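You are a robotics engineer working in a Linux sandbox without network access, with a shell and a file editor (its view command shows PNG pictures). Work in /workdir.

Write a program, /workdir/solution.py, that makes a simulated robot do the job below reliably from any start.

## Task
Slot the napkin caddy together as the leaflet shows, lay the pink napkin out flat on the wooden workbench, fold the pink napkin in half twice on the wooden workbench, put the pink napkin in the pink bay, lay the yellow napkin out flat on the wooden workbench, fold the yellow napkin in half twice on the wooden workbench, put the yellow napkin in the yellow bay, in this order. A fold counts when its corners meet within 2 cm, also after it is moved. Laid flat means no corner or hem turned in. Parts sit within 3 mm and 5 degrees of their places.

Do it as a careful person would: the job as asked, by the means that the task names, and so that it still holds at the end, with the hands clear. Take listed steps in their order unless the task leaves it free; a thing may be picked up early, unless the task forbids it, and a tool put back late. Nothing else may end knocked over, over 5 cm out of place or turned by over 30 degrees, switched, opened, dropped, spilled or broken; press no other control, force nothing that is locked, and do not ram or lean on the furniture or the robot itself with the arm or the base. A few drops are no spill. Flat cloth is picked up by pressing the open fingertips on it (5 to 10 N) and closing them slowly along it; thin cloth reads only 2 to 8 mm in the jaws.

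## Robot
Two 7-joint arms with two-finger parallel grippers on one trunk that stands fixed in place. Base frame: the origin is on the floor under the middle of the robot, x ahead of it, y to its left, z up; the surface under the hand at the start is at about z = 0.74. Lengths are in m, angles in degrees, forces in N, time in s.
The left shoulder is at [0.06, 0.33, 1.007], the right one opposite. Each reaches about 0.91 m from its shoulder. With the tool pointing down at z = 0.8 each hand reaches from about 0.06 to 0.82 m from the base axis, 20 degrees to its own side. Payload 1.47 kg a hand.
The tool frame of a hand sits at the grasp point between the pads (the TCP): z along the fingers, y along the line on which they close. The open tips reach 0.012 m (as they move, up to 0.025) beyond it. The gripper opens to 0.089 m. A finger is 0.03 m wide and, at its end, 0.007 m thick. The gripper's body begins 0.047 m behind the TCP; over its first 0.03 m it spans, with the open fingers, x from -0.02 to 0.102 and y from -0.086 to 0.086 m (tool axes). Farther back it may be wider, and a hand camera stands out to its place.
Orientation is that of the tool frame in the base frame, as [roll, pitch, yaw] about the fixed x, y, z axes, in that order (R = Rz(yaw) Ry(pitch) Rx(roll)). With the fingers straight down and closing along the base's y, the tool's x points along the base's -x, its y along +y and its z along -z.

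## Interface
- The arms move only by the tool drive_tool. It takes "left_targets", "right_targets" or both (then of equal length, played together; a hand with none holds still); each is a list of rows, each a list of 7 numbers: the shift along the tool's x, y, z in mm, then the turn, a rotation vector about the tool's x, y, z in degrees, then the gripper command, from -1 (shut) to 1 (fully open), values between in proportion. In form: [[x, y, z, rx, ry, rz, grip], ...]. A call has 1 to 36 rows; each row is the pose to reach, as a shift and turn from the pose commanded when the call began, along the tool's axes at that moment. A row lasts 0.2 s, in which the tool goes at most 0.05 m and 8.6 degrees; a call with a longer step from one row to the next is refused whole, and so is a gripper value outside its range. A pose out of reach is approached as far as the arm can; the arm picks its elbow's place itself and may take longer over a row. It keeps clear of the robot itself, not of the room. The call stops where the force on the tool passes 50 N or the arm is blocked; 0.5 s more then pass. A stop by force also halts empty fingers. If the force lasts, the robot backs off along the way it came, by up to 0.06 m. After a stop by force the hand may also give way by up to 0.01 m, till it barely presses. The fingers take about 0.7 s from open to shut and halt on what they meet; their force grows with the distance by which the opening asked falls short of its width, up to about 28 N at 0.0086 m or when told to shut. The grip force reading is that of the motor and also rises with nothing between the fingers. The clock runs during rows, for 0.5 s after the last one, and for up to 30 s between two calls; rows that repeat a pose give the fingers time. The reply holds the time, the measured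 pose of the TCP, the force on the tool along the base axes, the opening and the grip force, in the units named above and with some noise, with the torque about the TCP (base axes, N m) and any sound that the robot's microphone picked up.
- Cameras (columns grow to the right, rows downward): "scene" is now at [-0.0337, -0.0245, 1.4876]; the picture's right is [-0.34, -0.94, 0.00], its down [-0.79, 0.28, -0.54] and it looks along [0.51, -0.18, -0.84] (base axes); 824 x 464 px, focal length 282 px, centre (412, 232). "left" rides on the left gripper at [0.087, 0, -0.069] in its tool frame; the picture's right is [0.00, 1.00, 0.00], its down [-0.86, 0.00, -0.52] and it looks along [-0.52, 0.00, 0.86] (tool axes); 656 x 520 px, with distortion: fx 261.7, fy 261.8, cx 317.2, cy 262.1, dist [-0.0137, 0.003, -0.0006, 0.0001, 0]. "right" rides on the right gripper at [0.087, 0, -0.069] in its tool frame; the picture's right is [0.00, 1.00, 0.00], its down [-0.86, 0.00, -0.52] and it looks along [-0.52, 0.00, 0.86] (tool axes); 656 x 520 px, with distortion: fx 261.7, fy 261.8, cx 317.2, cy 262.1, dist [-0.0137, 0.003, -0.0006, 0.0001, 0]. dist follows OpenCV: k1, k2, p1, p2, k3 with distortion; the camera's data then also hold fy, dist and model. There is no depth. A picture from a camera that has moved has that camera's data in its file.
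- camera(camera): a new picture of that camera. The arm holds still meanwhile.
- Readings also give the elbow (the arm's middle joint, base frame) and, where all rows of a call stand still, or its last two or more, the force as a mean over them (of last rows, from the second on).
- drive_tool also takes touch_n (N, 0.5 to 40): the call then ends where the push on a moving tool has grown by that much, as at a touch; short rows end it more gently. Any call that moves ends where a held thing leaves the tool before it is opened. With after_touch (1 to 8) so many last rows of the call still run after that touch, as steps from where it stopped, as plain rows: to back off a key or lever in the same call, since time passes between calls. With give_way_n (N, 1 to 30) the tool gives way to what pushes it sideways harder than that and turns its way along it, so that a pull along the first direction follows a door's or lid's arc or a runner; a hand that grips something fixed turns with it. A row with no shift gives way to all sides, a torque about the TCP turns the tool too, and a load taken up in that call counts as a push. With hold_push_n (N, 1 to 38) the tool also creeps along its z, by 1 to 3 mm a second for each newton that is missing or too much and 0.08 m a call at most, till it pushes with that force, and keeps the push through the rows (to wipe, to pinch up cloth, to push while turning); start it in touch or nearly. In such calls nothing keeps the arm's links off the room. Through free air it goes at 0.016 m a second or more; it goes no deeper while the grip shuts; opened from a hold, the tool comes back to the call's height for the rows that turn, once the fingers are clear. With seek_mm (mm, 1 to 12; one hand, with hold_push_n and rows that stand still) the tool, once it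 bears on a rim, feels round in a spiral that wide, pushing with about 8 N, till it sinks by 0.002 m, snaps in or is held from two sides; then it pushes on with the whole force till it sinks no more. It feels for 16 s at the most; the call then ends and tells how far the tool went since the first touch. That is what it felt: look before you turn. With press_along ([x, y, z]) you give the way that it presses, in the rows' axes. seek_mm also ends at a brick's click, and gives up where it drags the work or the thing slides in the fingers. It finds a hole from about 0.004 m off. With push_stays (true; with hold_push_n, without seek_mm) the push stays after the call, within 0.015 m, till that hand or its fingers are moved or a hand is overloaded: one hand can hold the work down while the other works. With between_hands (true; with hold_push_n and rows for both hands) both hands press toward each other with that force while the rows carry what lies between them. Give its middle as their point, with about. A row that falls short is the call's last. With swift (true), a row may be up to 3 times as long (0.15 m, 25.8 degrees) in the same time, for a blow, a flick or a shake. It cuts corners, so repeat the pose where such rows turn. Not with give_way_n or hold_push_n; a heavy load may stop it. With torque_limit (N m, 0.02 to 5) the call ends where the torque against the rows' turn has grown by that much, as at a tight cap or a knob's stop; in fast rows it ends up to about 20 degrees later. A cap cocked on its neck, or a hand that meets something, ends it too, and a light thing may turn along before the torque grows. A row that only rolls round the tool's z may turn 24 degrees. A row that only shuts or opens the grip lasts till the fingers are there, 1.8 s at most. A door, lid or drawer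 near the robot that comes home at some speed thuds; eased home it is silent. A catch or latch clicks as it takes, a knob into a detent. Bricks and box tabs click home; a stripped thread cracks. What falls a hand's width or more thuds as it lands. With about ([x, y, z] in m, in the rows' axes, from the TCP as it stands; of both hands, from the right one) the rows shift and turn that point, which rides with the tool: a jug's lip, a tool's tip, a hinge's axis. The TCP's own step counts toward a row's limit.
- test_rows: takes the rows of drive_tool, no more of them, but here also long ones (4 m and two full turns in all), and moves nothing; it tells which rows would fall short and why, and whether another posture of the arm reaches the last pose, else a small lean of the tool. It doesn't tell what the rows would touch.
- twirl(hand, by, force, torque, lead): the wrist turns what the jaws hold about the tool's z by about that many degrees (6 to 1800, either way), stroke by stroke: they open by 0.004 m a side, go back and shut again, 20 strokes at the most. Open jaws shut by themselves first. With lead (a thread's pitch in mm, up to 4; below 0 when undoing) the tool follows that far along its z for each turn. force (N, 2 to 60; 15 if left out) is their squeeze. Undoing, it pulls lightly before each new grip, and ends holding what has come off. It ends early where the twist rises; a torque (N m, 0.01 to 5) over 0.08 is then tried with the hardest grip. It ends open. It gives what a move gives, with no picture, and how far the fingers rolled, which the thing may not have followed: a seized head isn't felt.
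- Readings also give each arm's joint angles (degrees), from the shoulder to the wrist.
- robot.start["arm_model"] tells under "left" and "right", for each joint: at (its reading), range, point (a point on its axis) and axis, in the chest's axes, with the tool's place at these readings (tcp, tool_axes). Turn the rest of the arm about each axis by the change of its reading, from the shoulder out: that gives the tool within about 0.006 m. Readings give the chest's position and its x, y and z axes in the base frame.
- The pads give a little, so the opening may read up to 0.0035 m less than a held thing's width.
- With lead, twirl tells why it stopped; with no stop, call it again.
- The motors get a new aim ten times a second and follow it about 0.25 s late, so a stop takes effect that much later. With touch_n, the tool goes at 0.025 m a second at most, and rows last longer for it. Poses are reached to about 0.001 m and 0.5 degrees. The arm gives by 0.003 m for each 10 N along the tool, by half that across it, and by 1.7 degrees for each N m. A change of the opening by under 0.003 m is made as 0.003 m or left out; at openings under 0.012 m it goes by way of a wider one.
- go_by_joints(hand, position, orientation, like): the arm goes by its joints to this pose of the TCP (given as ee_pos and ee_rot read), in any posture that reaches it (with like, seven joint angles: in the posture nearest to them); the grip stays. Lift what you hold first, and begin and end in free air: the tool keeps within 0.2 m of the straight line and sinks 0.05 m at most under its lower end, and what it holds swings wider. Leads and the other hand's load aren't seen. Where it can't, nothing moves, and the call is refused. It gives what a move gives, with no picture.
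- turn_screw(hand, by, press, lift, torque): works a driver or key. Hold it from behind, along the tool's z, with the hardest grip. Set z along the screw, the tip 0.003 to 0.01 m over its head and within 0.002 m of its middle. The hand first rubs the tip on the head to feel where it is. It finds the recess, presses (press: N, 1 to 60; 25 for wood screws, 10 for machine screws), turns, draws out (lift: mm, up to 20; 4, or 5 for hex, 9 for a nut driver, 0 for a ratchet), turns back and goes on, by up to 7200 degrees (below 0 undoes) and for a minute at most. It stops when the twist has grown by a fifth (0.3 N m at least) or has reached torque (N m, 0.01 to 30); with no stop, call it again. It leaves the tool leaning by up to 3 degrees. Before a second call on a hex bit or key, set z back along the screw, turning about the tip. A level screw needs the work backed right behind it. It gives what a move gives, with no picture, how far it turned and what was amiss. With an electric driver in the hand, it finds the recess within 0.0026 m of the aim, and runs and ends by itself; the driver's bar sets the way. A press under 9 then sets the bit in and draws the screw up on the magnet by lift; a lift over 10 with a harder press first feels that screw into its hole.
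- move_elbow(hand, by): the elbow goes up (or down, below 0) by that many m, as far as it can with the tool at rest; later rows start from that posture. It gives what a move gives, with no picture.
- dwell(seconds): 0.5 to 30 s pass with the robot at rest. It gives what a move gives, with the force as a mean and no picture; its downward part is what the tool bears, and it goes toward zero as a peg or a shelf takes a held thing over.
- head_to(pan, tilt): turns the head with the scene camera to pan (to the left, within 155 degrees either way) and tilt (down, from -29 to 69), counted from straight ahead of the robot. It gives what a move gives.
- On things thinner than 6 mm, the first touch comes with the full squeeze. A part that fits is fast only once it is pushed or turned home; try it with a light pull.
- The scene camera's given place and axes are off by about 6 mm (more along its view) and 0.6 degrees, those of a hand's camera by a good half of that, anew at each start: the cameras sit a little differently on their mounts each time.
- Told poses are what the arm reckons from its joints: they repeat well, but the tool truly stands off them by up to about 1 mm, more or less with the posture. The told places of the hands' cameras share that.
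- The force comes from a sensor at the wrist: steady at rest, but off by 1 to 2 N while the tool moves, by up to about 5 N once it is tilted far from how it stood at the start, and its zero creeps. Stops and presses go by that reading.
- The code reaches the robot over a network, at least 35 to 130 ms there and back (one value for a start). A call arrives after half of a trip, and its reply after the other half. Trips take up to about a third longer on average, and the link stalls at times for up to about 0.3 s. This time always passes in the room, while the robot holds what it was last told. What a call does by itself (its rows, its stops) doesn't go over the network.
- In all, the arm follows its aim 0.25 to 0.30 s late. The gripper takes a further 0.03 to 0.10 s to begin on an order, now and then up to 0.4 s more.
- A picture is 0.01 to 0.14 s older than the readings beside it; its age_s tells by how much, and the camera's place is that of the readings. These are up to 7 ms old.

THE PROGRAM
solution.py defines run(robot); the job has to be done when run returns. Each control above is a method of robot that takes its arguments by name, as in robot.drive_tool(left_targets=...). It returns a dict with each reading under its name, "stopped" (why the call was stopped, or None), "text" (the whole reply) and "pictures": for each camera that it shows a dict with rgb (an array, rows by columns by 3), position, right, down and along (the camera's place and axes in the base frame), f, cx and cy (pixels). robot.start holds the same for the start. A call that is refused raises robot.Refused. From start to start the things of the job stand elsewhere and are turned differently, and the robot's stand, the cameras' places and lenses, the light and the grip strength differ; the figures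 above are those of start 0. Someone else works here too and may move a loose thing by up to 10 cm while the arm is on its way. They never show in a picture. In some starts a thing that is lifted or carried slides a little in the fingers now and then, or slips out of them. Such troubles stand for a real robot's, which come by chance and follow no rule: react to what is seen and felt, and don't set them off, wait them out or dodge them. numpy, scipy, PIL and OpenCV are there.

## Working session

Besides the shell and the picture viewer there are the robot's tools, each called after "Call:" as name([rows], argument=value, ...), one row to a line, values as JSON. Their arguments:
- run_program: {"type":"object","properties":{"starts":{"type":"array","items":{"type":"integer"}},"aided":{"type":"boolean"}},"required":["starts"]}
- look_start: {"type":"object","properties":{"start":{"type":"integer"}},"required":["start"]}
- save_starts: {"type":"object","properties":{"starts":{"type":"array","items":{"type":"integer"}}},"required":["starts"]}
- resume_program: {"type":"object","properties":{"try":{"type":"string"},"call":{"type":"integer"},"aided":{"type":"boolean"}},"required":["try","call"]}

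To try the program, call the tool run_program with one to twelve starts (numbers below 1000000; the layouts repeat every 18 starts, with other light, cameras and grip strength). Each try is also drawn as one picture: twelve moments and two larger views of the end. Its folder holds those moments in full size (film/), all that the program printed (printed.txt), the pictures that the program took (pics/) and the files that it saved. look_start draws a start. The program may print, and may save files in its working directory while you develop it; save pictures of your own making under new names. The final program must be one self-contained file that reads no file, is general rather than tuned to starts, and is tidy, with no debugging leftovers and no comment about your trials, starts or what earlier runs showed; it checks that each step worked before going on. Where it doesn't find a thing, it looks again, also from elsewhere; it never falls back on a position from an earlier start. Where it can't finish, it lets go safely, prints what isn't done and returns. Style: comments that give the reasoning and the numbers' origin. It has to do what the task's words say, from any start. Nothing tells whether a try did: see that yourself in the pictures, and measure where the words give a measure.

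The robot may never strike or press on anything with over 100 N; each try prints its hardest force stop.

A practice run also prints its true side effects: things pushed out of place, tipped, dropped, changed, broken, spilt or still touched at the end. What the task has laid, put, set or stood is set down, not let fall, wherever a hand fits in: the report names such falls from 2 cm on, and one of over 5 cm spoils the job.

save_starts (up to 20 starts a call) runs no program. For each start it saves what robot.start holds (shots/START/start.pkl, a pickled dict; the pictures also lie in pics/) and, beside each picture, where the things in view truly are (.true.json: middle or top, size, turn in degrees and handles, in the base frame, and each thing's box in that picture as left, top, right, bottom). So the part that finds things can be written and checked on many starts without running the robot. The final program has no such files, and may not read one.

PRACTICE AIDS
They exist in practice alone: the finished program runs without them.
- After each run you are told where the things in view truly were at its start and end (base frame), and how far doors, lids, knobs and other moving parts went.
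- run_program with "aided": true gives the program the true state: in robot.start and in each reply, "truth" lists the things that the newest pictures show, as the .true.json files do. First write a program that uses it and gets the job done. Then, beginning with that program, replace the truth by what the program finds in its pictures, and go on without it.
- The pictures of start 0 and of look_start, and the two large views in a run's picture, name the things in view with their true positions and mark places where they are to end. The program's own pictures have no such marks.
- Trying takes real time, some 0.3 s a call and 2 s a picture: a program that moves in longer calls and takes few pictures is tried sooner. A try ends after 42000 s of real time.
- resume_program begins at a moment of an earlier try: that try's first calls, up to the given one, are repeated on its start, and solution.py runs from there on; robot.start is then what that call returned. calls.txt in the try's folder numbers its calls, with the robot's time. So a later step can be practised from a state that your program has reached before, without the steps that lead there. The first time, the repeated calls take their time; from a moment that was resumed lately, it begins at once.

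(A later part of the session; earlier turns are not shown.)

```bash
cd /workdir/dev; cat p8_fold.py p9_run.py dbg.py exp12.py
```

```text
HALF = NAPKIN / 2
# The way of a hem that is folded over: angle about the fold, share of the full radius, share of the hand's
# turn. It keeps inside the circle, since a taut flap would drag the lower half along.
ARC = ((10, 1, 0.05), (30, 0.97, 0.15), (55, 0.93, 0.3), (90, 0.85, 0.55), (120, 0.85, 0.8), (145, 0.9, 1), (160, 0.93, 1))
FACE_TILT = 70              # fingers this far from upright take an overhang by its faces
# In the jaws two layers read about 2.3 mm and four 3.1 mm; more than that means a corner is turned in.
TWO_LAYERS, FOUR_LAYERS = (HOLDS, 0.0032), (0.0026, 0.0039)
EDGE_GAP = 0.004            # between the lower fingertip and the bench's edge


def fold_path(axis, radius, out, yaw, rolls, miss, drop):
    """Takes fingertips from one side of a fold's axis to the other. They end above the mirror place, shifted by miss."""
    path = [tip_pose(axis + radius * k * np.cos(np.radians(angle)) * out + miss * angle / 180, CLOTH_Z + radius * k * np.sin(np.radians(angle)),
                     yaw, 0, rolls[0] + share * (rolls[1] - rolls[0])) for angle, k, share in ARC]
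    return path + [tip_pose(axis - radius * out + miss, CLOTH_Z + drop, yaw, 0, rolls[1])]


def first_fold(worker, colour, space, square):
    """Folds the far half toward the robot. The jaws close on the hem's lip from both sides without touching
    the bench, and carrying it over bends the lip back straight. Where the hem lies too flat for that,
    it is pinched up, and the crease is ironed afterwards. Returns the strip's Rectangle."""
    ahead, left, crease = square.ahead, square.left, HALF - LIP
    # Cloth shears easily, so a napkin often lies as a slight rhombus; the hem is steered to make up for that.
    aside = np.clip(0.6 * square.tips[:, 1] @ [-1, -1, 1, 1] - 0.0018, -0.01, 0.01)
    axes = abreast(square.middle + 0.001 * ahead, 0.80, NAPKIN - 0.04, CAMERAS_OUTWARD, square.yaw)
    worker.travel({h: pose(q[:2] + (crease + 0.003) * ahead, *q[2:6], PINCH_GAP) for h, q in axes.items()})
    worker.move({h: [pose(z=BENCH + 0.0025 + tip_reach(PINCH_GAP))] * 2 for h in HANDS}, step=0.02)
    worker.move({h: [pose(q[:2] + crease * ahead, gap=0)] for h, q in axes.items()})
    log('LIP', [worker.opening(h) for h in HANDS], 'aside', aside)
    lipless = {h: (q[:2] + (square.size[0] / 2 - 0.001) * ahead, ahead, q[3]) for h, q in axes.items() if not holding(worker, [h])}
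    if not lipless or pinch(worker, lipless):
        worker.move({h: fold_path(q[:2], (worker.aim[h][:2] - q[:2]) @ ahead, ahead, q[3], (0, 0), 0.002 * ahead + aside * left, 0.01)
                     for h, q in axes.items()}, step=0.02)
        worker.last_seen[colour] = square.middle - HALF / 2 * ahead
    folded = holding(worker, HANDS)
    let_go(worker, HANDS)
    peek(worker, 'left')
    for h in lipless if folded else ():
        iron(worker, axes[h][:2] - (HALF - 0.012) * ahead, -ahead, 2)
    # The corners that were carried over tend to stand up beside the jaws' marks.
    for side in (left, -left) if folded else ():
        iron(worker, square.middle - 0.11 * ahead + HALF * side, side, 2)
    strip = Rectangle(see_napkin(worker, colour, space, 0.3), square.yaw)
    # Corners that miss each other by 12 mm make the strip 6 mm too wide at that end.
    if not strip.fits([HALF, NAPKIN], 0.012, 0.01, 0.012) or np.abs(strip.end_spans(0) - 0.1265).max() > 0.0065:
        raise Spoilt("the first fold of the " + colour + " napkin is uneven")
    return strip


def overhang(worker, colour, space, folded, turn, over):
    """Turns a folded napkin and slides it till it stands out over the bench's left edge. Returns the place
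    just off that edge which is on the napkin's middle line, and the napkin's Rectangle."""
    size = folded.size[::-1] if turn else folded.size
    point, out = np.array([0, space.left]), np.array([0, 1.0])
    x = max(space.near + 0.11, 0.33)            # the arm folds no closer
    for attempt in range(5):
        by = heading(out) - 90 + turn - folded.yaw
        goal = crossing(point + (over - size[1] / 2) * out, direction(heading(out) - 90), np.array([x, 0]), np.array([0, 1]))
        if attempt and abs(by) < 2 and abs((goal - folded.middle) @ out) < 0.003:
            return folded.middle + (EDGE_GAP - (folded.middle - point) @ out) * folded.left, folded
        # The tips stand along a strip; on a square they end up along the edge, well inside it.
        yaw = wound("left", goal, folded.yaw + by / 2 + 90 * (size[1] < 0.2 and not turn), 180) - by / 2
        slide(worker, "left", pose(folded.middle, 0, yaw, 0, 0, FULL_GAP), goal, by)
        worker.last_seen[colour], turn = goal, 0
        outline = see_napkin(worker, colour, space, 0.3)
        folded = Rectangle(outline, heading(out) - 90)
        if not folded.fits(size, [0.01, 0.025], 0.01, 0.018):
            break
        # What stands out droops and looks short, so the other end tells where the napkin lies.
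        folded.middle, folded.size[1] = folded.middle + (size[1] - folded.size[1]) / 2 * folded.left, size[1]
        point, out = bench_edge(outline.top, np.array([0, 1])) or (point, out)
        space.left = point[1]
        log('EDGE', point, out, 'over', (folded.middle - point) @ out + size[1] / 2)
    raise Spoilt("the folded " + colour + " napkin could not be slid to the bench's edge")


def face_grip(worker, place, out, layers):
    """The left hand takes all layers of an overhang: the lower finger comes in 30 mm low, rises till it
    bears the cloth, and stays there while the upper one shuts. Returns the yaw, or None if the jaws read amiss."""
    yaw = wound("left", place, heading(out) + 90)
    across = np.array([*(-np.cos(np.radians(FACE_TILT)) * out), np.sin(np.radians(FACE_TILT))])

    def lower_tip(back, below, gap):
        middle = np.array([*(place + back * out), BENCH + 0.001 - below]) + gap / 2 * across
        return tip_pose(middle, middle[2], yaw, 0, -FACE_TILT, gap)

    outside = lower_tip(0.05, 0.03, 0.06)
    worker.park("right")
    worker.travel({"left": pose(outside, 0.9, *outside[3:])})
    worker.go("left", outside, lower_tip(0.02, 0.03, 0.06), step=0.03)
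    if not worker.go("left", lower_tip(0, 0.03, 0.06), lower_tip(0, 0, 0.06), step=0.005, touch_n=8):
        worker.go("left", *(lower_tip(0, 0, gap) for gap in (0.045, 0.03, 0.014, 0, 0)))
        log('FACE', worker.opening('left'))
        if layers[0] < worker.opening("left") < layers[1]:
            return yaw
        worker.go("left", *(lower_tip(0, 0, gap) for gap in (0.014, 0.03)))
    worker.shift("left", [*(0.05 * out), 0], step=0.02)
    worker.go("left", pose(z=0.9))
    return None


def take_overhang(worker, colour, space, folded, turn, over, aside, layers):
    """Slides a folded napkin over the edge and grips it there, so far beside its middle toward the robot.
    Returns the gripped place, the hand's yaw and the napkin's Rectangle."""
    for attempt in range(3):
        place, folded = overhang(worker, colour, space, folded, turn * (attempt == 0), over + 0.003 * attempt)
        place = place - aside * folded.ahead
        yaw = face_grip(worker, place, folded.left, layers)
        if yaw is not None:
            return place, yaw, folded
    raise Spoilt("the " + colour + " napkin could not be gripped at the bench's edge")


def second_fold(worker, colour, space, strip):
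    """Folds the strip's left half onto its right half. A pinch from above would miss the lower layer,
    so the end is taken by its faces at the bench's edge. Returns the square's Rectangle."""
    place, yaw, strip = take_overhang(worker, colour, space, strip, 0, 0.022, 0, TWO_LAYERS)
    ahead, out, end_roll = strip.ahead, strip.left, 40
    # Hanging in the jaws and being laid in the bay draws the top layer 15 mm toward the hems; half of that is allowed for.
    *arc, end = fold_path(strip.middle, (place - strip.middle) @ out, out, yaw, (-FACE_TILT, end_roll), 0.001 * out + 0.008 * ahead, 0.014)
    worker.go("left", *arc, step=0.02, turn=6)
    worker.go("left", end, step=0.01)
    # The lower finger keeps its height while the jaws open, then slips out from under the hem.
    rise = np.sin(np.radians(end_roll)) / 2
    worker.go("left", *(pose(end[:2] - back * out, end[2] + gap * rise + up, gap=gap)
                        for gap, back, up in ((0.014, 0, 0), (0.03, 0, 0), (0.03, 0.02, 0.005), (0.03, 0.04, 0.085))), step=0.01)
    peek(worker, 'left')
    # The top corner would stand up, 2 cm clear of the lowest one.
    iron(worker, strip.middle - HALF * out - 0.046 * ahead, -out, 4)
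    iron(worker, strip.middle - 0.11 * out - HALF / 2 * ahead, -ahead, 4)
    worker.last_seen[colour] = strip.middle - HALF / 2 * out
    square = Rectangle(see_napkin(worker, colour, space, 0.3), strip.yaw)
    if not square.fits(HALF, 0.012, 0.011, 0.012) or max(*square.end_spans(0), *square.end_spans(1)) > HALF + 0.008:
        raise Spoilt("the second fold of the " + colour + " napkin is uneven")
    return square


def hand_over(worker, depth):
    """Passes the napkin from the left hand to the right one, which alone reaches the bays. It hangs as a
    diamond with its corners on top; each hand comes in square to one of the two upper sides."""
    corner = np.array([0.42, max(0.05, worker.caddy.xy[1] + 0.25), 1.0])
    down_left, down_right = unit([0, 1, -1]), unit([0, -1, -1])

    def hold(hand, left, right, gap):
        tips = corner + left * down_left + right * down_right
        return tip_pose(tips, tips[2], CAMERAS_OUTWARD[hand], -45, 0, gap)

    worker.go("left", hold("left", 0.02, depth, 0), step=0.03)
    for reach in (0.018, 0.028):
        if not holding(worker, ["left"]):
            return False
        worker.travel({"right": hold("right", -0.05, 0.058, 0.07)})
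        worker.go("right", hold("right", reach, 0.058, 0.07), step=0.02)
        peek(worker, 'right')
        worker.still({"right": [0, 0]})
        log('OVER', [worker.opening(h) for h in HANDS])
        if worker.opening("right") > FOUR_LAYERS[0]:
            worker.still({"left": [0.04]})
            worker.shift("left", -0.06 * down_right)
            worker.go("right", tip_pose(corner[:2] + [0, -0.11], 0.98, CAMERAS_OUTWARD["right"]), step=0.025)
            worker.park("left")
            return holding(worker, ["right"])
        worker.still({"right": [0.07]})
    return False


def bay_of(caddy, colour):
    """A bay's middle, and the way from the divider to it."""
    away = caddy.axes[:2, 0] * (1 if colour == "yellow" else -1)
    return caddy.xy + BAY_X * away, away


def bay_path(caddy, colour):
    """The way of drawing a hanging napkin in over one side of its bay that strains the wrist least, or None.
    The camera stays off the divider, and the fingers point back at the napkin, as they did when they took it."""
    middle, away = bay_of(caddy, colour)
    middle = middle - 0.006 * away          # the napkin is held that far beside its middle
    options = []
    for side, winding in itertools.product((90, -90), (0, -360)):
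        yaw = heading(-away) + winding
        ahead = direction(yaw + side)
        path = [tip_pose(middle + along * ahead, z, yaw, 0, lean_toward(-ahead, yaw, tilt)) for along, z, tilt in (
            (-0.16, 0.98, 0), (-0.16, 0.9, 0), (-0.12, 0.86, 0), (-0.07, 0.82, 8), (-0.01, 0.79, 16), (0.038, 0.768, 16))]
        if all(reach_left("right", q) > 0.005 and room_left("right", q) > 0.005 for q in path):
            strain = max(150, *(abs(q[3] - wrist_middle("right", q)) for q in path))
            options.append((strain + 100 * (side > 0), len(options), path))
    return min(options)[2] if options else None


def lay_in_bay(worker, colour):
    """Looks at the caddy on the way, then lays down what the right hand holds. Returns whether it could."""
    path = bay_path(worker.caddy, colour)
    if path:
        worker.go("right", tip_pose((worker.caddy.xy + path[0][:2]) / 2, 0.99, path[0][3]), pose(), pose(), step=0.025)
        worker.caddy = base_in(worker.view("right"), worker.caddy) or worker.caddy
        path = bay_path(worker.caddy, colour)
        log('BAY', worker.caddy.origin, worker.caddy.yaw, path and path[-1])
    if not path or not holding(worker, ["right"]):
        return False
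    worker.go("right", *path, step=0.025)
    peek(worker, 'right')
    worker.go("right", pose(gap=0.014), pose(gap=0.028), pose(z=0.88), step=0.02)
    return True


def dotted(top):
    """Where a top view shows the napkins' dots: small spots that are at least 8 % paler than the cloth round them."""
    pale = ndimage.gaussian_filter(paleness(top.rgb), 1)
    labels, _ = ndimage.label(ndimage.white_tophat(pale, size=7) > 0.08)
    sizes = np.bincount(labels.ravel())
    near = ndimage.distance_transform_edt(~((sizes > 4) & (sizes < 60))[labels]) < 8
    return ndimage.distance_transform_edt(near) > 6


def napkin_in_bay(worker, colour, height):
    """The outline of what lies in a bay, or None. Only the dots tell it from the floor."""
    middle, _ = bay_of(worker.caddy, colour)
    view = worker.look("right", middle, height, wound("right", middle, worker.caddy.yaw + 90, 180))
    state(colour, 'INBAY')
    return napkin_outline(view, colour, middle, 0.13, BASE_Z + 0.007, dotted, least=0.002)


def put_in_bay(worker, colour, space, square):
    """Takes the folded napkin by all four layers close to its corners, so that they stay together, and lays
    it in its bay. If it does not lie there as a square, it is taken out again."""
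    over = 0.019
    place, yaw, square = take_overhang(worker, colour, space, square, -90, over, HALF / 2 - 0.02, FOUR_LAYERS)
    # The hand comes upright only as the napkin does, since a bend at the jaws would stagger the layers.
    worker.go("left", *(tip_pose(place - back * square.left, z, yaw, 0, roll) for back, z, roll in (
        (0.005, 0.765, -65), (0.02, 0.8, -45), (0.05, 0.84, -22), (0.08, 0.88, 0))), step=0.022)
    if hand_over(worker, over - EDGE_GAP) and lay_in_bay(worker, colour):
        middle, away = bay_of(worker.caddy, colour)
        for height in (0.3, 0.24):
            outline = napkin_in_bay(worker, colour, height)
            if outline and np.linalg.norm(outline.middle - middle) < 0.025 and Rectangle(outline, worker.caddy.yaw).fits(HALF, 0.016, 0.02, 0.025):
                return
        if outline:
            yaw = wound("right", middle, heading(-away))
            across = direction(yaw + 90)
            pinch(worker, {"right": (middle + (np.clip((outline.middle - middle) @ across, -0.02, 0.02) + 0.02) * across, across, yaw)}, 0.04, BASE_Z + 0.006)
    set_down(worker, colour, space)
    raise Spoilt("the " + colour + " napkin did not get into its bay folded")


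def set_down(worker, colour, space):
    """Whatever cloth a hand still holds is laid on the bare bench; it may hang 0.27 below the fingertips."""
    for hand in HANDS:
        if worker.gap[hand] == 0 and holding(worker, [hand]):
            worker.park(other(hand))
            worker.go(hand, pose(z=1.12), pose(space.middle - [0.04, 0], 1.12, CAMERAS_OUTWARD[hand], 0, 0), pose(space.middle + [0.04, 0], 0.785), step=0.03)
            worker.last_seen[colour] = space.middle
            let_go(worker, [hand])


def stow_napkin(worker, colour, later):
    """One napkin's three steps. After a step that went wrong it is laid out anew."""
    dice = np.random.default_rng(0)
    space = survey(worker)
    if later:
        clear_space(worker, colour, later, space)
    for attempt in range(6):
        try:
            square = lay_flat(worker, colour, later, space, attempt > 0, dice)
            state(colour, 'FLAT')
            strip = first_fold(worker, colour, space, square)
            state(colour, 'FOLD1')
            square = second_fold(worker, colour, space, strip)
            state(colour, 'FOLD2')
            put_in_bay(worker, colour, space, square)
            return
        except Spoilt as trouble:
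            log('SPOILT', trouble)
            reason = trouble
    raise Failed(reason)


def run(robot):
    robot = Spy(robot)
    worker = Worker(robot)
    try:
        calibrate_cameras(worker)
        if ASSEMBLE:
            assemble(worker)
        for colour, later in ORDER:
            DBG['colour'] = colour
            stow_napkin(worker, colour, later)
    except Failed as trouble:
        log('FAILED', trouble)
        print("Not done:", trouble)
    DBG['limit'] = 1e9
    worker.park(*HANDS)

# ---- development only ----
import pickle, time, json
np.set_printoptions(precision=4, suppress=True, linewidth=200)
_LOG = open('log.txt', 'a')
_T0 = time.time()
DBG = {'n': 0, 'truth': None, 'sim': 0, 'calls': 0, 'all': {}}
def log(*a):
    print('[%5.0f %6.1f c%d]' % (time.time() - _T0, DBG['sim'], DBG['calls']), *a, file=_LOG); _LOG.flush()
def TR(name):
    return (TRS(name) or [None])[0]
def TRS(name):
    return DBG['all'].get(name, [])
def _note(tr):
    DBG['truth'] = tr
    for n in {t['name'] for t in tr or []}: DBG['all'][n] = [t for t in tr if t['name'] == n]
class Spy:
    def __init__(s, r):
        s._r = r; s.start = r.start; s.Refused = r.Refused; _note(r.start.get('truth')); s.last = r.start
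    def __getattr__(s, name):
        f = getattr(s._r, name)
        def g(**kw):
            if name == 'camera' and DBG['sim'] > DBG.get('limit', 1e9): raise Failed('dev time limit')
            out = f(**kw); DBG['calls'] += 1
            if 'truth' in out: _note(out['truth'])
            if 'time_s' in out: DBG['sim'] = out['time_s']; s.last = out
            if name == 'camera':
                DBG['n'] += 1
                p = dict(out['pictures'][kw['camera']]); rgb = p.pop('rgb')
                nm = 'v%03d' % DBG['n']
                cv2.imwrite(nm + '.png', rgb[:, :, ::-1])
                pickle.dump({'cam': p, 'name': kw['camera'], 'truth': out.get('truth'), 'state': {k: v for k, v in s.last.items() if k not in ('pictures', 'truth', 'text')}}, open(nm + '.pkl', 'wb'))
                log('   pic', nm, kw['camera'])
            elif name in ('drive_tool', 'go_by_joints'):
                hs = [h for h in HANDS if h + '_targets' in kw or kw.get('hand') == h]
                log('  ', {k: v for k, v in kw.items() if 'targets' not in k} or '', *['%s%s%s F%s o%.4f j7=%.0f' % (h[0], out[h + '_ee_pos'], out[h + '_ee_rot'], out.get(h + '_mean force', out[h + '_contact_force']), out[h + '_opening'], out[h + '_joint angles'][6]) for h in hs], out['stopped'] or '', *[l for l in out['text'].split('\n') if ':' not in l or 'sound' in l or 'short' in l])
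            return out
        return g
def state(colour, tag=''):
    T = TR(colour + ' napkin'); fresh = any(t['name'] == colour + ' napkin' for t in DBG['truth'] or [])
    if T:
        c = np.array(T['own_corners']); d = [int(1000 * np.linalg.norm(c[i] - c[j])) for i, j in ((0, 1), (1, 2), (2, 3), (3, 0), (0, 2), (1, 3))]
        log('STATE', tag, 'open', T['lies_open'], 'top', T['top_z'], 'd', d, c.tolist(), '' if fresh else 'STALE')
def peek(worker, cam):
    worker.view(cam); state(DBG['colour'], 'peek')
ASSEMBLE=True; ORDER=[('pink','yellow'),('yellow',None)]; DBG['limit']=2200
```

```bash
cd /workdir/dev; cat p2_camera.py p3_hands.py p6_outline.py
```

```text
class Frame:
    """A rigid placement: an origin and three axes (columns) in the base frame."""

    def __init__(self, origin, axes):
        self.origin, self.axes = np.array(origin, float), axes

    @classmethod
    def level(cls, xy, z, yaw):
        return cls([xy[0], xy[1], z], turn_z(yaw))

    @property
    def xy(self):
        return self.origin[:2]

    @property
    def yaw(self):
        return heading(self.axes[:, 0])

    def out(self, local):
        return self.origin + np.asarray(local, float) @ self.axes.T

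    def into(self, points):
        return (np.asarray(points, float) - self.origin) @ self.axes

    def nudged(self, six):
        """Shifted (mm) and turned (degrees) along and about its own axes."""
        return Frame(self.out(np.asarray(six[:3]) / 1000), self.axes @ Rotation.from_rotvec(six[3:], degrees=True).as_matrix())

    def carried(self, before, after):
        """Where this frame gets to if it rides on something that goes from before to after."""
        return Frame(after.out(before.into(self.origin)), after.axes @ before.axes.T @ self.axes)


class View:
    """One picture with its camera: maps between base-frame points and pixels."""

    def __init__(self, picture, camera="scene", mount=np.zeros(6)):
        self.rgb, self.camera = picture["rgb"], camera
        axes = np.column_stack([picture["right"], picture["down"], picture["along"]])
        self.told = Frame(picture["position"], Rotation.from_matrix(axes).as_matrix())
        self.frame = self.told.nudged(mount)
        self.lens = np.array([[picture["f"], 0, picture["cx"]], [0, picture.get("fy", picture["f"]), picture["cy"]], [0, 0, 1]])
        self.dist = np.array(picture.get("dist", np.zeros(5)), float)
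        self.smooth = cv2.GaussianBlur(self.rgb.astype(np.float32), (0, 0), 0.7)
        self.wood = wood_hue(self.rgb)

    def project(self, points):
        local = self.frame.into(points)
        depth = np.maximum(local[..., 2], 1e-4)
        x, y = np.clip(local[..., 0] / depth, -2, 2), np.clip(local[..., 1] / depth, -2, 2)
        k1, k2, p1, p2, k3 = self.dist
        r2 = x * x + y * y
        radial = 1 + r2 * (k1 + r2 * (k2 + r2 * k3))
        u = x * radial + 2 * p1 * x * y + p2 * (r2 + 2 * x * x)
        v = y * radial + p1 * (r2 + 2 * y * y) + 2 * p2 * x * y
        return np.stack([u * self.lens[0, 0] + self.lens[0, 2], v * self.lens[1, 1] + self.lens[1, 2]], -1)

    def sees(self, pixels):
        """True where a pixel is in the picture and clear of the hand's own wide-open fingers."""
        u, v = pixels[..., 0], pixels[..., 1]
        inside = (u > 1) & (v > 1) & (u < self.rgb.shape[1] - 2) & (v < self.rgb.shape[0] - 2)
        if self.camera == "scene":
            return inside
        # The open fingers rise from row 440 to row 295, 85 to 190 px either side of the middle.
        side = np.abs(u - self.lens[0, 2])
        return inside & (v < 440) & ((v < 290) | (side < 75) | (side > 150 + 1.1 * (v - 290)))

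    def rays(self, pixels):
        flat = cv2.undistortPoints(np.asarray(pixels, float).reshape(-1, 1, 2), self.lens, self.dist).reshape(-1, 2)
        return np.column_stack([flat, np.ones(len(flat))]) @ self.frame.axes.T

    def on_plane(self, pixels, z):
        rays = self.rays(pixels)
        return self.frame.origin + rays * ((z - self.frame.origin[2]) / rays[:, 2])[:, None]


class TopView:
    """A picture redrawn as a map of a level plane: rows run along x, columns along y."""

    def __init__(self, view, centre, half, z, cell=0.001):
        self.view, self.cell, self.z = view, cell, z
        self.corner = np.asarray(centre[:2]) - half
        count = (2 * np.broadcast_to(half, 2) / cell).astype(int)
        grid = self.place(np.moveaxis(np.indices(count), 0, -1))
        pixels = view.project(np.dstack([grid, np.full(count, z)])).astype(np.float32)
        self.rgb = cv2.remap(view.rgb, pixels[..., 0], pixels[..., 1], cv2.INTER_CUBIC)
        self.seen = view.sees(pixels)
        self.wood = view.wood
        self.grid = grid

    def place(self, cells):
        return self.corner + np.asarray(cells) * self.cell

    def sample(self, image, places):
        cells = (np.asarray(places) - self.corner) / self.cell
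        return ndimage.map_coordinates(image.astype(np.float32), np.moveaxis(cells, -1, 0), order=1)


def hues(rgb, blur=0.8):
    """Log ratios red/green and green/blue: shade leaves them alone, a colour cast only shifts them."""
    logs = np.log(cv2.GaussianBlur(rgb.astype(np.float32), (0, 0), blur) + 4.0)
    return logs[..., 0] - logs[..., 1], logs[..., 1] - logs[..., 2]


def wood_hue(rgb):
    """The bench's two ratios and its brightness in this picture; it is the commonest tan thing in view."""
    red, green = hues(rgb)
    tan = (red > 0.05) & (red < 0.4) & (green > 0.18) & (green < 0.58) & (rgb.max(2) > 60)
    if tan.sum() < 500:
        return 0.2, 0.37, 130.0
    return np.median(red[tan]), np.median(green[tan]), np.median(rgb[..., 1][tan])


def colour_masks(rgb, wood):
    """Sorts pixels by their ratios, counted from the bench's: pink is at (+0.4, -0.55), yellow at
    (0, +0.5), teal at (-1, -0.3), white and grey at (-0.18, -0.31). The cuts lie half way."""
    red, green = hues(rgb)
    red, green, light = red - wood[0], green - wood[1], rgb[..., 1] / wood[2]
    lit = rgb.max(2) > 30
    plain = lit & (np.abs(red + 0.18) < 0.13) & (np.abs(green + 0.33) < 0.17)
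    return {"pink": lit & (red - green > 0.45) & (red > 0.08),
            "yellow": lit & (red - green < -0.25) & (red > -0.2) & (green > 0.22),
            "teal": lit & (red < -0.55) & (green < 0),
            "wood": lit & (np.abs(red) < 0.13) & (np.abs(green) < 0.17),
            "white": plain & (light > 0.95),
            "grey": plain & (light <= 0.95)}


BENCH = 0.74
TRAVEL_Z = 0.93             # a board in the hand then clears the divider's top (0.848) by 15 mm
PARKING = {"left": pose((0.27, 0.47), 1.0, 110.0, 0, 0), "right": pose((0.27, -0.55), 1.0, -110.0, 0, 0)}


def other(hand):
    return HANDS[hand == "left"]


def reach_left(hand, q):
    """Metres of reach to spare. From the arm model: the wrist's centre is 0.247 behind the TCP and
    0.076 beside the tool's axis, and upper arm and forearm span 0.645."""
    along = tool_axes(q)[:, 2]
    wrist = q[:3] - 0.247 * along - [*SHOULDER[hand], 1.007]
    return 0.645 - np.hypot(np.linalg.norm(wrist - (wrist @ along) * along) - 0.076, wrist @ along)


def room_left(hand, q):
    """Metres to spare toward the shoulder: the elbow folds no further than to 0.18 from it at the
    bench's level, and to 0.12 at 0.3 above."""
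    wrist = q[:2] - 0.247 * tool_axes(q)[:2, 2]
    return np.linalg.norm(wrist - SHOULDER[hand]) - np.interp(q[2], (0.766, 1.05), (0.18, 0.12))


def reachable(hand, q, room=0.005):
    return reach_left(hand, q) > 0.008 and room_left(hand, q) > room and abs(q[3] - wrist_middle(hand, q)) < 168


def wound(hand, xy, yaw, period=360.0):
    """Of the yaws that differ by whole periods, the one that leaves the wrist most room."""
    middle = wrist_middle(hand, xy)
    return middle + wrap(yaw - middle, period)


def look_pose(hand, xy, height, yaw, pitch=13.0):
    """The camera above a place, or as near to that as the arm gets. Leaning by 13 degrees puts
    the place in the middle of that part of the picture which the fingers leave free."""
    q = pose(xy, BENCH + height, yaw, pitch, 0, FULL_GAP)
    q[:3] -= tool_axes(q) @ CAMERA_IN_TOOL
    while reach_left(hand, q) < 0.015:
        q[:2] += 0.01 * unit(SHOULDER[hand] - q[:2])
    while room_left(hand, q) < 0.01:
        q[0] += 0.01
    return q


class Worker(Arms):
    """The arms with their cameras, and what has been learnt about the bench so far."""

    def __init__(self, robot):
        super().__init__(robot)
        self.mounts = {camera: np.zeros(6) for camera in (*HANDS, "scene")}
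        self.parked = set()
        self.caddy = None
        self.last_seen = {}

    def tool(self, hand):
        return Frame(self.at(hand)[:3], self.axes(hand))

    def view(self, camera):
        return View(self.picture(camera), camera, self.mounts[camera])

    def travel(self, goals, height=TRAVEL_Z):
        """Empty hands go up, across and down to {hand: pose}."""
        self.parked -= set(goals)
        far = [h for h, q in goals.items() if np.linalg.norm(q[:2] - self.aim[h][:2]) > 0.1 or abs(q[3] - self.aim[h][3]) > 40]
        low = [h for h in goals if self.aim[h][2] < (height if h in far else min(height, goals[h][2])) - 0.01]
        if low:
            self.move({h: [pose(z=height)] for h in low})
        for h in far:
            self.swing(h, np.where(np.arange(7) == 2, max(height, goals[h][2]), goals[h]))
        return self.move({h: [pose(q, max(q[2], self.aim[h][2]), *q[3:]), q, q] for h, q in goals.items()})

    def park(self, *hands):
        goals = {h: PARKING[h] for h in hands if h not in self.parked}
        if goals:
            self.travel(goals)
            self.parked |= set(goals)

    def look(self, hand, xy, height, yaw, pitch=13.0):
        """A picture from above a place, with the other hand out of the way."""
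        self.park(other(hand))
        self.travel({hand: look_pose(hand, xy, height, yaw, pitch)})
        return self.view(hand)


NAPKIN = 0.2555             # side of a napkin, measured on one lying flat
DOT_PITCH = 0.00884         # its dots form a square lattice that runs along the diagonals


def fit_line(points):
    """Middle, direction (first to last point) and scatter of a run of points."""
    middle = points.mean(0)
    _, spread, axes = np.linalg.svd(points - middle, full_matrices=False)
    along = axes[0] * np.sign(axes[0] @ (points[-1] - points[0]) or 1.0)
    return middle, along, spread[1] / np.sqrt(len(points))


def crossing(point_a, along_a, point_b, along_b):
    return point_a + along_a * np.linalg.lstsq(np.column_stack([along_a, -along_b]), point_b - point_a, rcond=None)[0][0]


def paleness(rgb):
    """Peaks on the white dots of either napkin, whatever the shade."""
    red, green = hues(rgb, 0.6)
    return -np.abs(red - green)


class Outline:
    """A napkin's silhouette on a top view: points 1 mm apart, anticlockwise from above."""

    def __init__(self, top, mask):
        self.top, self.mask = top, mask
        contour = max(cv2.findContours(mask.astype(np.uint8), cv2.RETR_EXTERNAL, cv2.CHAIN_APPROX_NONE)[0], key=len)
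        points = top.place(ndimage.gaussian_filter1d(contour[:, 0, ::-1].astype(float), 1.2, axis=0, mode="wrap"))
        following = np.roll(points, -1, 0)
        area = np.sum(points[:, 0] * following[:, 1] - points[:, 1] * following[:, 0]) / 2
        points = points if area > 0 else points[::-1]
        loop = np.vstack([points, points[:1]])
        run = np.concatenate([[0], np.cumsum(np.linalg.norm(np.diff(loop, axis=0), axis=1))])
        self.points = np.column_stack([np.interp(np.arange(0, run[-1], 0.001), run, c) for c in loop.T])
        self.area = mask.sum() * top.cell ** 2
        self.middle = top.grid[mask].mean(0)
        self.dots = paleness(top.rgb)
        self.whole = not (ndimage.binary_dilation(mask, iterations=3) & ~top.seen).any()

    def run(self, start, stop):
        return self.points[np.arange(start, stop, 1 if stop > start else -1) % len(self.points)]

    def hem(self, index, reach=14):
        """The point of the outline at an index, and the outward normal there."""
        middle, along, _ = fit_line(self.run(index - reach, index + reach + 1))
        return middle, np.array([along[1], -along[0]])

    def leaves(self, start, out):
        """Where a straight way from inside leaves the cloth."""
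        way = start + np.arange(0, 0.25, 0.001)[:, None] * out
        return way[(self.top.sample(self.mask, way) > 0.5).argmin()]

    def touches(self, outline, within=0.015):
        return outline is not None and cKDTree(self.points).query(outline.points)[0].min() < within

    def rectangle(self):
        """The rectangle that the outline follows, with each side on the median of its stretch of
        outline. Returns its corners, anticlockwise, and how far each is from the cloth."""
        corners = cv2.boxPoints(cv2.minAreaRect(self.points.astype(np.float32) * 1000)).astype(float) / 1000
        corners = corners[np.argsort([heading(c - self.middle) for c in corners])]
        sides = []
        for a, b in zip(corners, np.roll(corners, -1, 0)):
            along, length = unit(b - a), np.linalg.norm(b - a)
            offset = self.points - a
            run, depth = offset @ along, offset @ [-along[1], along[0]]
            near = (np.abs(run / length - 0.5) < 0.38) & (depth < 0.03)
            if near.sum() < 20:
                sides.append((a, along))
                continue
            line = cv2.fitLine(self.points[near].astype(np.float32) * 1000, cv2.DIST_L1, 0, 0.01, 0.001).ravel()
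            sides.append((line[2:] / 1000, line[:2]))
        corners = np.array([crossing(*sides[k - 1], *sides[k]) for k in range(4)])
        return corners, cKDTree(self.points).query(corners)[0]

    def lattice(self, place, radius=0.011):
        """Direction (mod 90 degrees) and clearness of the dot lattice round a place."""
        offset = self.top.grid - place
        near = self.mask & (np.abs(offset).max(2) < 2.5 * radius)
        near &= ndimage.binary_erosion(self.mask, iterations=2)
        if near.sum() < 100:
            return 0.0, 0.0
        offset = offset[near]
        weight = np.exp(-(offset ** 2).sum(1) / (2 * radius ** 2))
        dots = self.dots[near] - np.average(self.dots[near], weights=weight)
        angles = np.arange(0, 180, 3.0)
        along = offset @ direction(angles)
        # A raised patch looks coarser and a sloping one finer, so three pitches are tried.
        waves = np.max([np.abs((weight * dots) @ np.exp(2j * np.pi * along / (DOT_PITCH * k))) for k in (0.88, 1.0, 1.12)], 0)
        both = np.sqrt(waves[:30] * waves[30:]) / np.sqrt(weight.sum() * (weight * dots ** 2).sum())
        return angles[both.argmax()], both.max()

    def corners(self):
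        """Every sharp bend of the outline, with how much it looks like a corner of the cloth itself."""
        back, ahead = np.roll(self.points, 25, 0) - self.points, np.roll(self.points, -25, 0) - self.points
        opening = np.degrees(np.arctan2(ahead[:, 0] * back[:, 1] - ahead[:, 1] * back[:, 0], (back * ahead).sum(1))) % 360
        smooth = ndimage.gaussian_filter1d(opening, 3, mode="wrap")
        found = []
        for index in np.flatnonzero((smooth == ndimage.minimum_filter1d(smooth, 41, mode="wrap")) & (smooth < 135)):
            first, second = fit_line(self.run(index - 10, index - 42)), fit_line(self.run(index + 10, index + 42))
            out = -unit(first[1] + second[1])
            near = self.run(index - 12, index + 13)
            index += int((near @ out).argmax()) - 12
            tip = self.points[index % len(self.points)]
            angle = np.degrees(np.arccos(np.clip(first[1] @ second[1], -1, 1)))
            rows, clear = self.lattice(tip - 0.024 * out)
            skew = [abs(wrap(heading(leg[1]) - rows - 45, 90)) for leg in (first, second)]
            found.append(dict(index=index % len(self.points), tip=tip, out=out, angle=angle, skew=skew, clear=clear,
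                              blunt=(crossing(*first[:2], *second[:2]) - tip) @ out, rough=max(first[2], second[2])))
        return found


def napkin_outline(view, colour, centre, half, z, allowed=None, cell=0.001, least=0.005):
    """The largest patch of a napkin's colour, with its white dots filled in; None if there is none."""
    top = TopView(view, centre, half, z, cell)
    mask = colour_masks(top.rgb, top.wood)[colour] & top.seen
    if allowed is not None:
        mask &= allowed(top)
    mask = mask.astype(np.uint8)
    mask = cv2.morphologyEx(mask, cv2.MORPH_CLOSE, cv2.getStructuringElement(cv2.MORPH_ELLIPSE, (7, 7)))
    mask = cv2.morphologyEx(mask, cv2.MORPH_OPEN, np.ones((3, 3), np.uint8))
    labels, count = ndimage.label(mask)
    if count == 0:
        return None
    sizes = np.bincount(labels.ravel())[1:]
    if sizes.max() < least / top.cell ** 2:
        return None
    return Outline(top, ndimage.binary_fill_holes(labels == sizes.argmax() + 1))


class Rectangle:
    """A flat or folded napkin: its middle, its size along its axes, and their yaw nearest to a guess."""

    def __init__(self, outline, yaw):
        corners, self.gaps = outline.rectangle()
        sides = np.roll(corners, -1, 0) - corners
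        turns = np.array([wrap(heading(side) - yaw, 90) for side in sides])
        self.yaw = yaw + np.average(turns, weights=np.linalg.norm(sides, axis=1))
        self.ahead, self.left = direction(self.yaw), direction(self.yaw + 90)
        self.middle = corners.mean(0)
        axes = np.column_stack([self.ahead, self.left])
        self.size = 2 * np.abs((corners - self.middle) @ axes).mean(0)
        self.points = (outline.points - self.middle) @ axes
        # Where the cloth reaches farthest along the diagonals: far left, far right, near left, near right.
        self.tips = self.points[(self.points @ [[1, 1, -1, -1], [1, -1, 1, -1]]).argmax(0)]
        beyond = (np.abs(self.points) - self.size / 2).max(1)
        self.bulge, self.dent = beyond.max(), -beyond.min()
        log('RECT', self.middle, round(self.yaw, 1), (self.size * 1000).round(1), (self.gaps * 1000).round(1), round(self.bulge * 1000, 1), round(self.dent * 1000, 1), 'spans', (1000 * np.array([self.end_spans(0), self.end_spans(1)])).round().ravel(), 'far', round(1000 * np.linalg.norm(self.tips[0] - self.tips[1]), 1))

    def span(self, axis, aside):
        """The cloth's extent along an axis, so far beside the middle."""
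        band = self.points[np.abs(self.points[:, 1 - axis] - aside) < 0.008, axis]
        return np.median(band[band > 0]) - np.median(band[band < 0]) if (band > 0).any() and (band < 0).any() else 0.0

    def end_spans(self, axis):
        """The extent along an axis close to either side, where the corners show in it."""
        return np.array([self.span(axis, side * (self.size[1 - axis] / 2 - 0.02)) for side in (1, -1)])

    def fits(self, size, under, over, rough):
        """True if no side is more than under or over a size, and the outline strays by no more than rough."""
        off = self.size - size
        return (off + under).min() > 0 and off.max() < over and max(self.gaps.max(), self.bulge, self.dent) < rough


def bench_edge(top, outward):
    """The edge of the bench's top that faces along a base axis, as a point and its outward normal, or None.
    Red less blue is over twice as high on the wood as on the floor, also where the wood is overexposed."""
    masks = colour_masks(top.rgb, top.wood)
    warmth = ndimage.gaussian_filter(top.rgb[..., 0].astype(float) - top.rgb[..., 2], 1)
    labels, count = ndimage.label(top.seen & (warmth > 0.58 * np.median(warmth[masks["wood"] & top.seen])))
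    if count == 0:
        return None
    bench = labels == np.bincount(labels.ravel())[1:].argmax() + 1
    depth = np.where(bench, top.grid @ outward, -np.inf)
    last = bench & (depth == depth.max(np.abs(outward).argmax(), keepdims=True))
    hidden = ndimage.binary_opening(masks["pink"] | masks["yellow"]) | ~top.seen
    points = top.grid[last & ~ndimage.binary_dilation(hidden, iterations=4, border_value=1)]
    inliers = points
    for tolerance in (0.01, 0.004, 0.002):
        if len(inliers) < 50:
            return None
        line = cv2.fitLine(inliers.astype(np.float32) * 1000, cv2.DIST_L1, 0, 0.01, 0.001).ravel().astype(float)
        point, normal = line[2:] / 1000, np.array([line[1], -line[0]])
        inliers = points[np.abs((points - point) @ normal) < tolerance]
    normal *= np.sign(normal @ outward)
    return (point + top.cell / 2 * normal, normal) if normal @ outward > 0.95 and len(inliers) > len(points) / 2 else None
```

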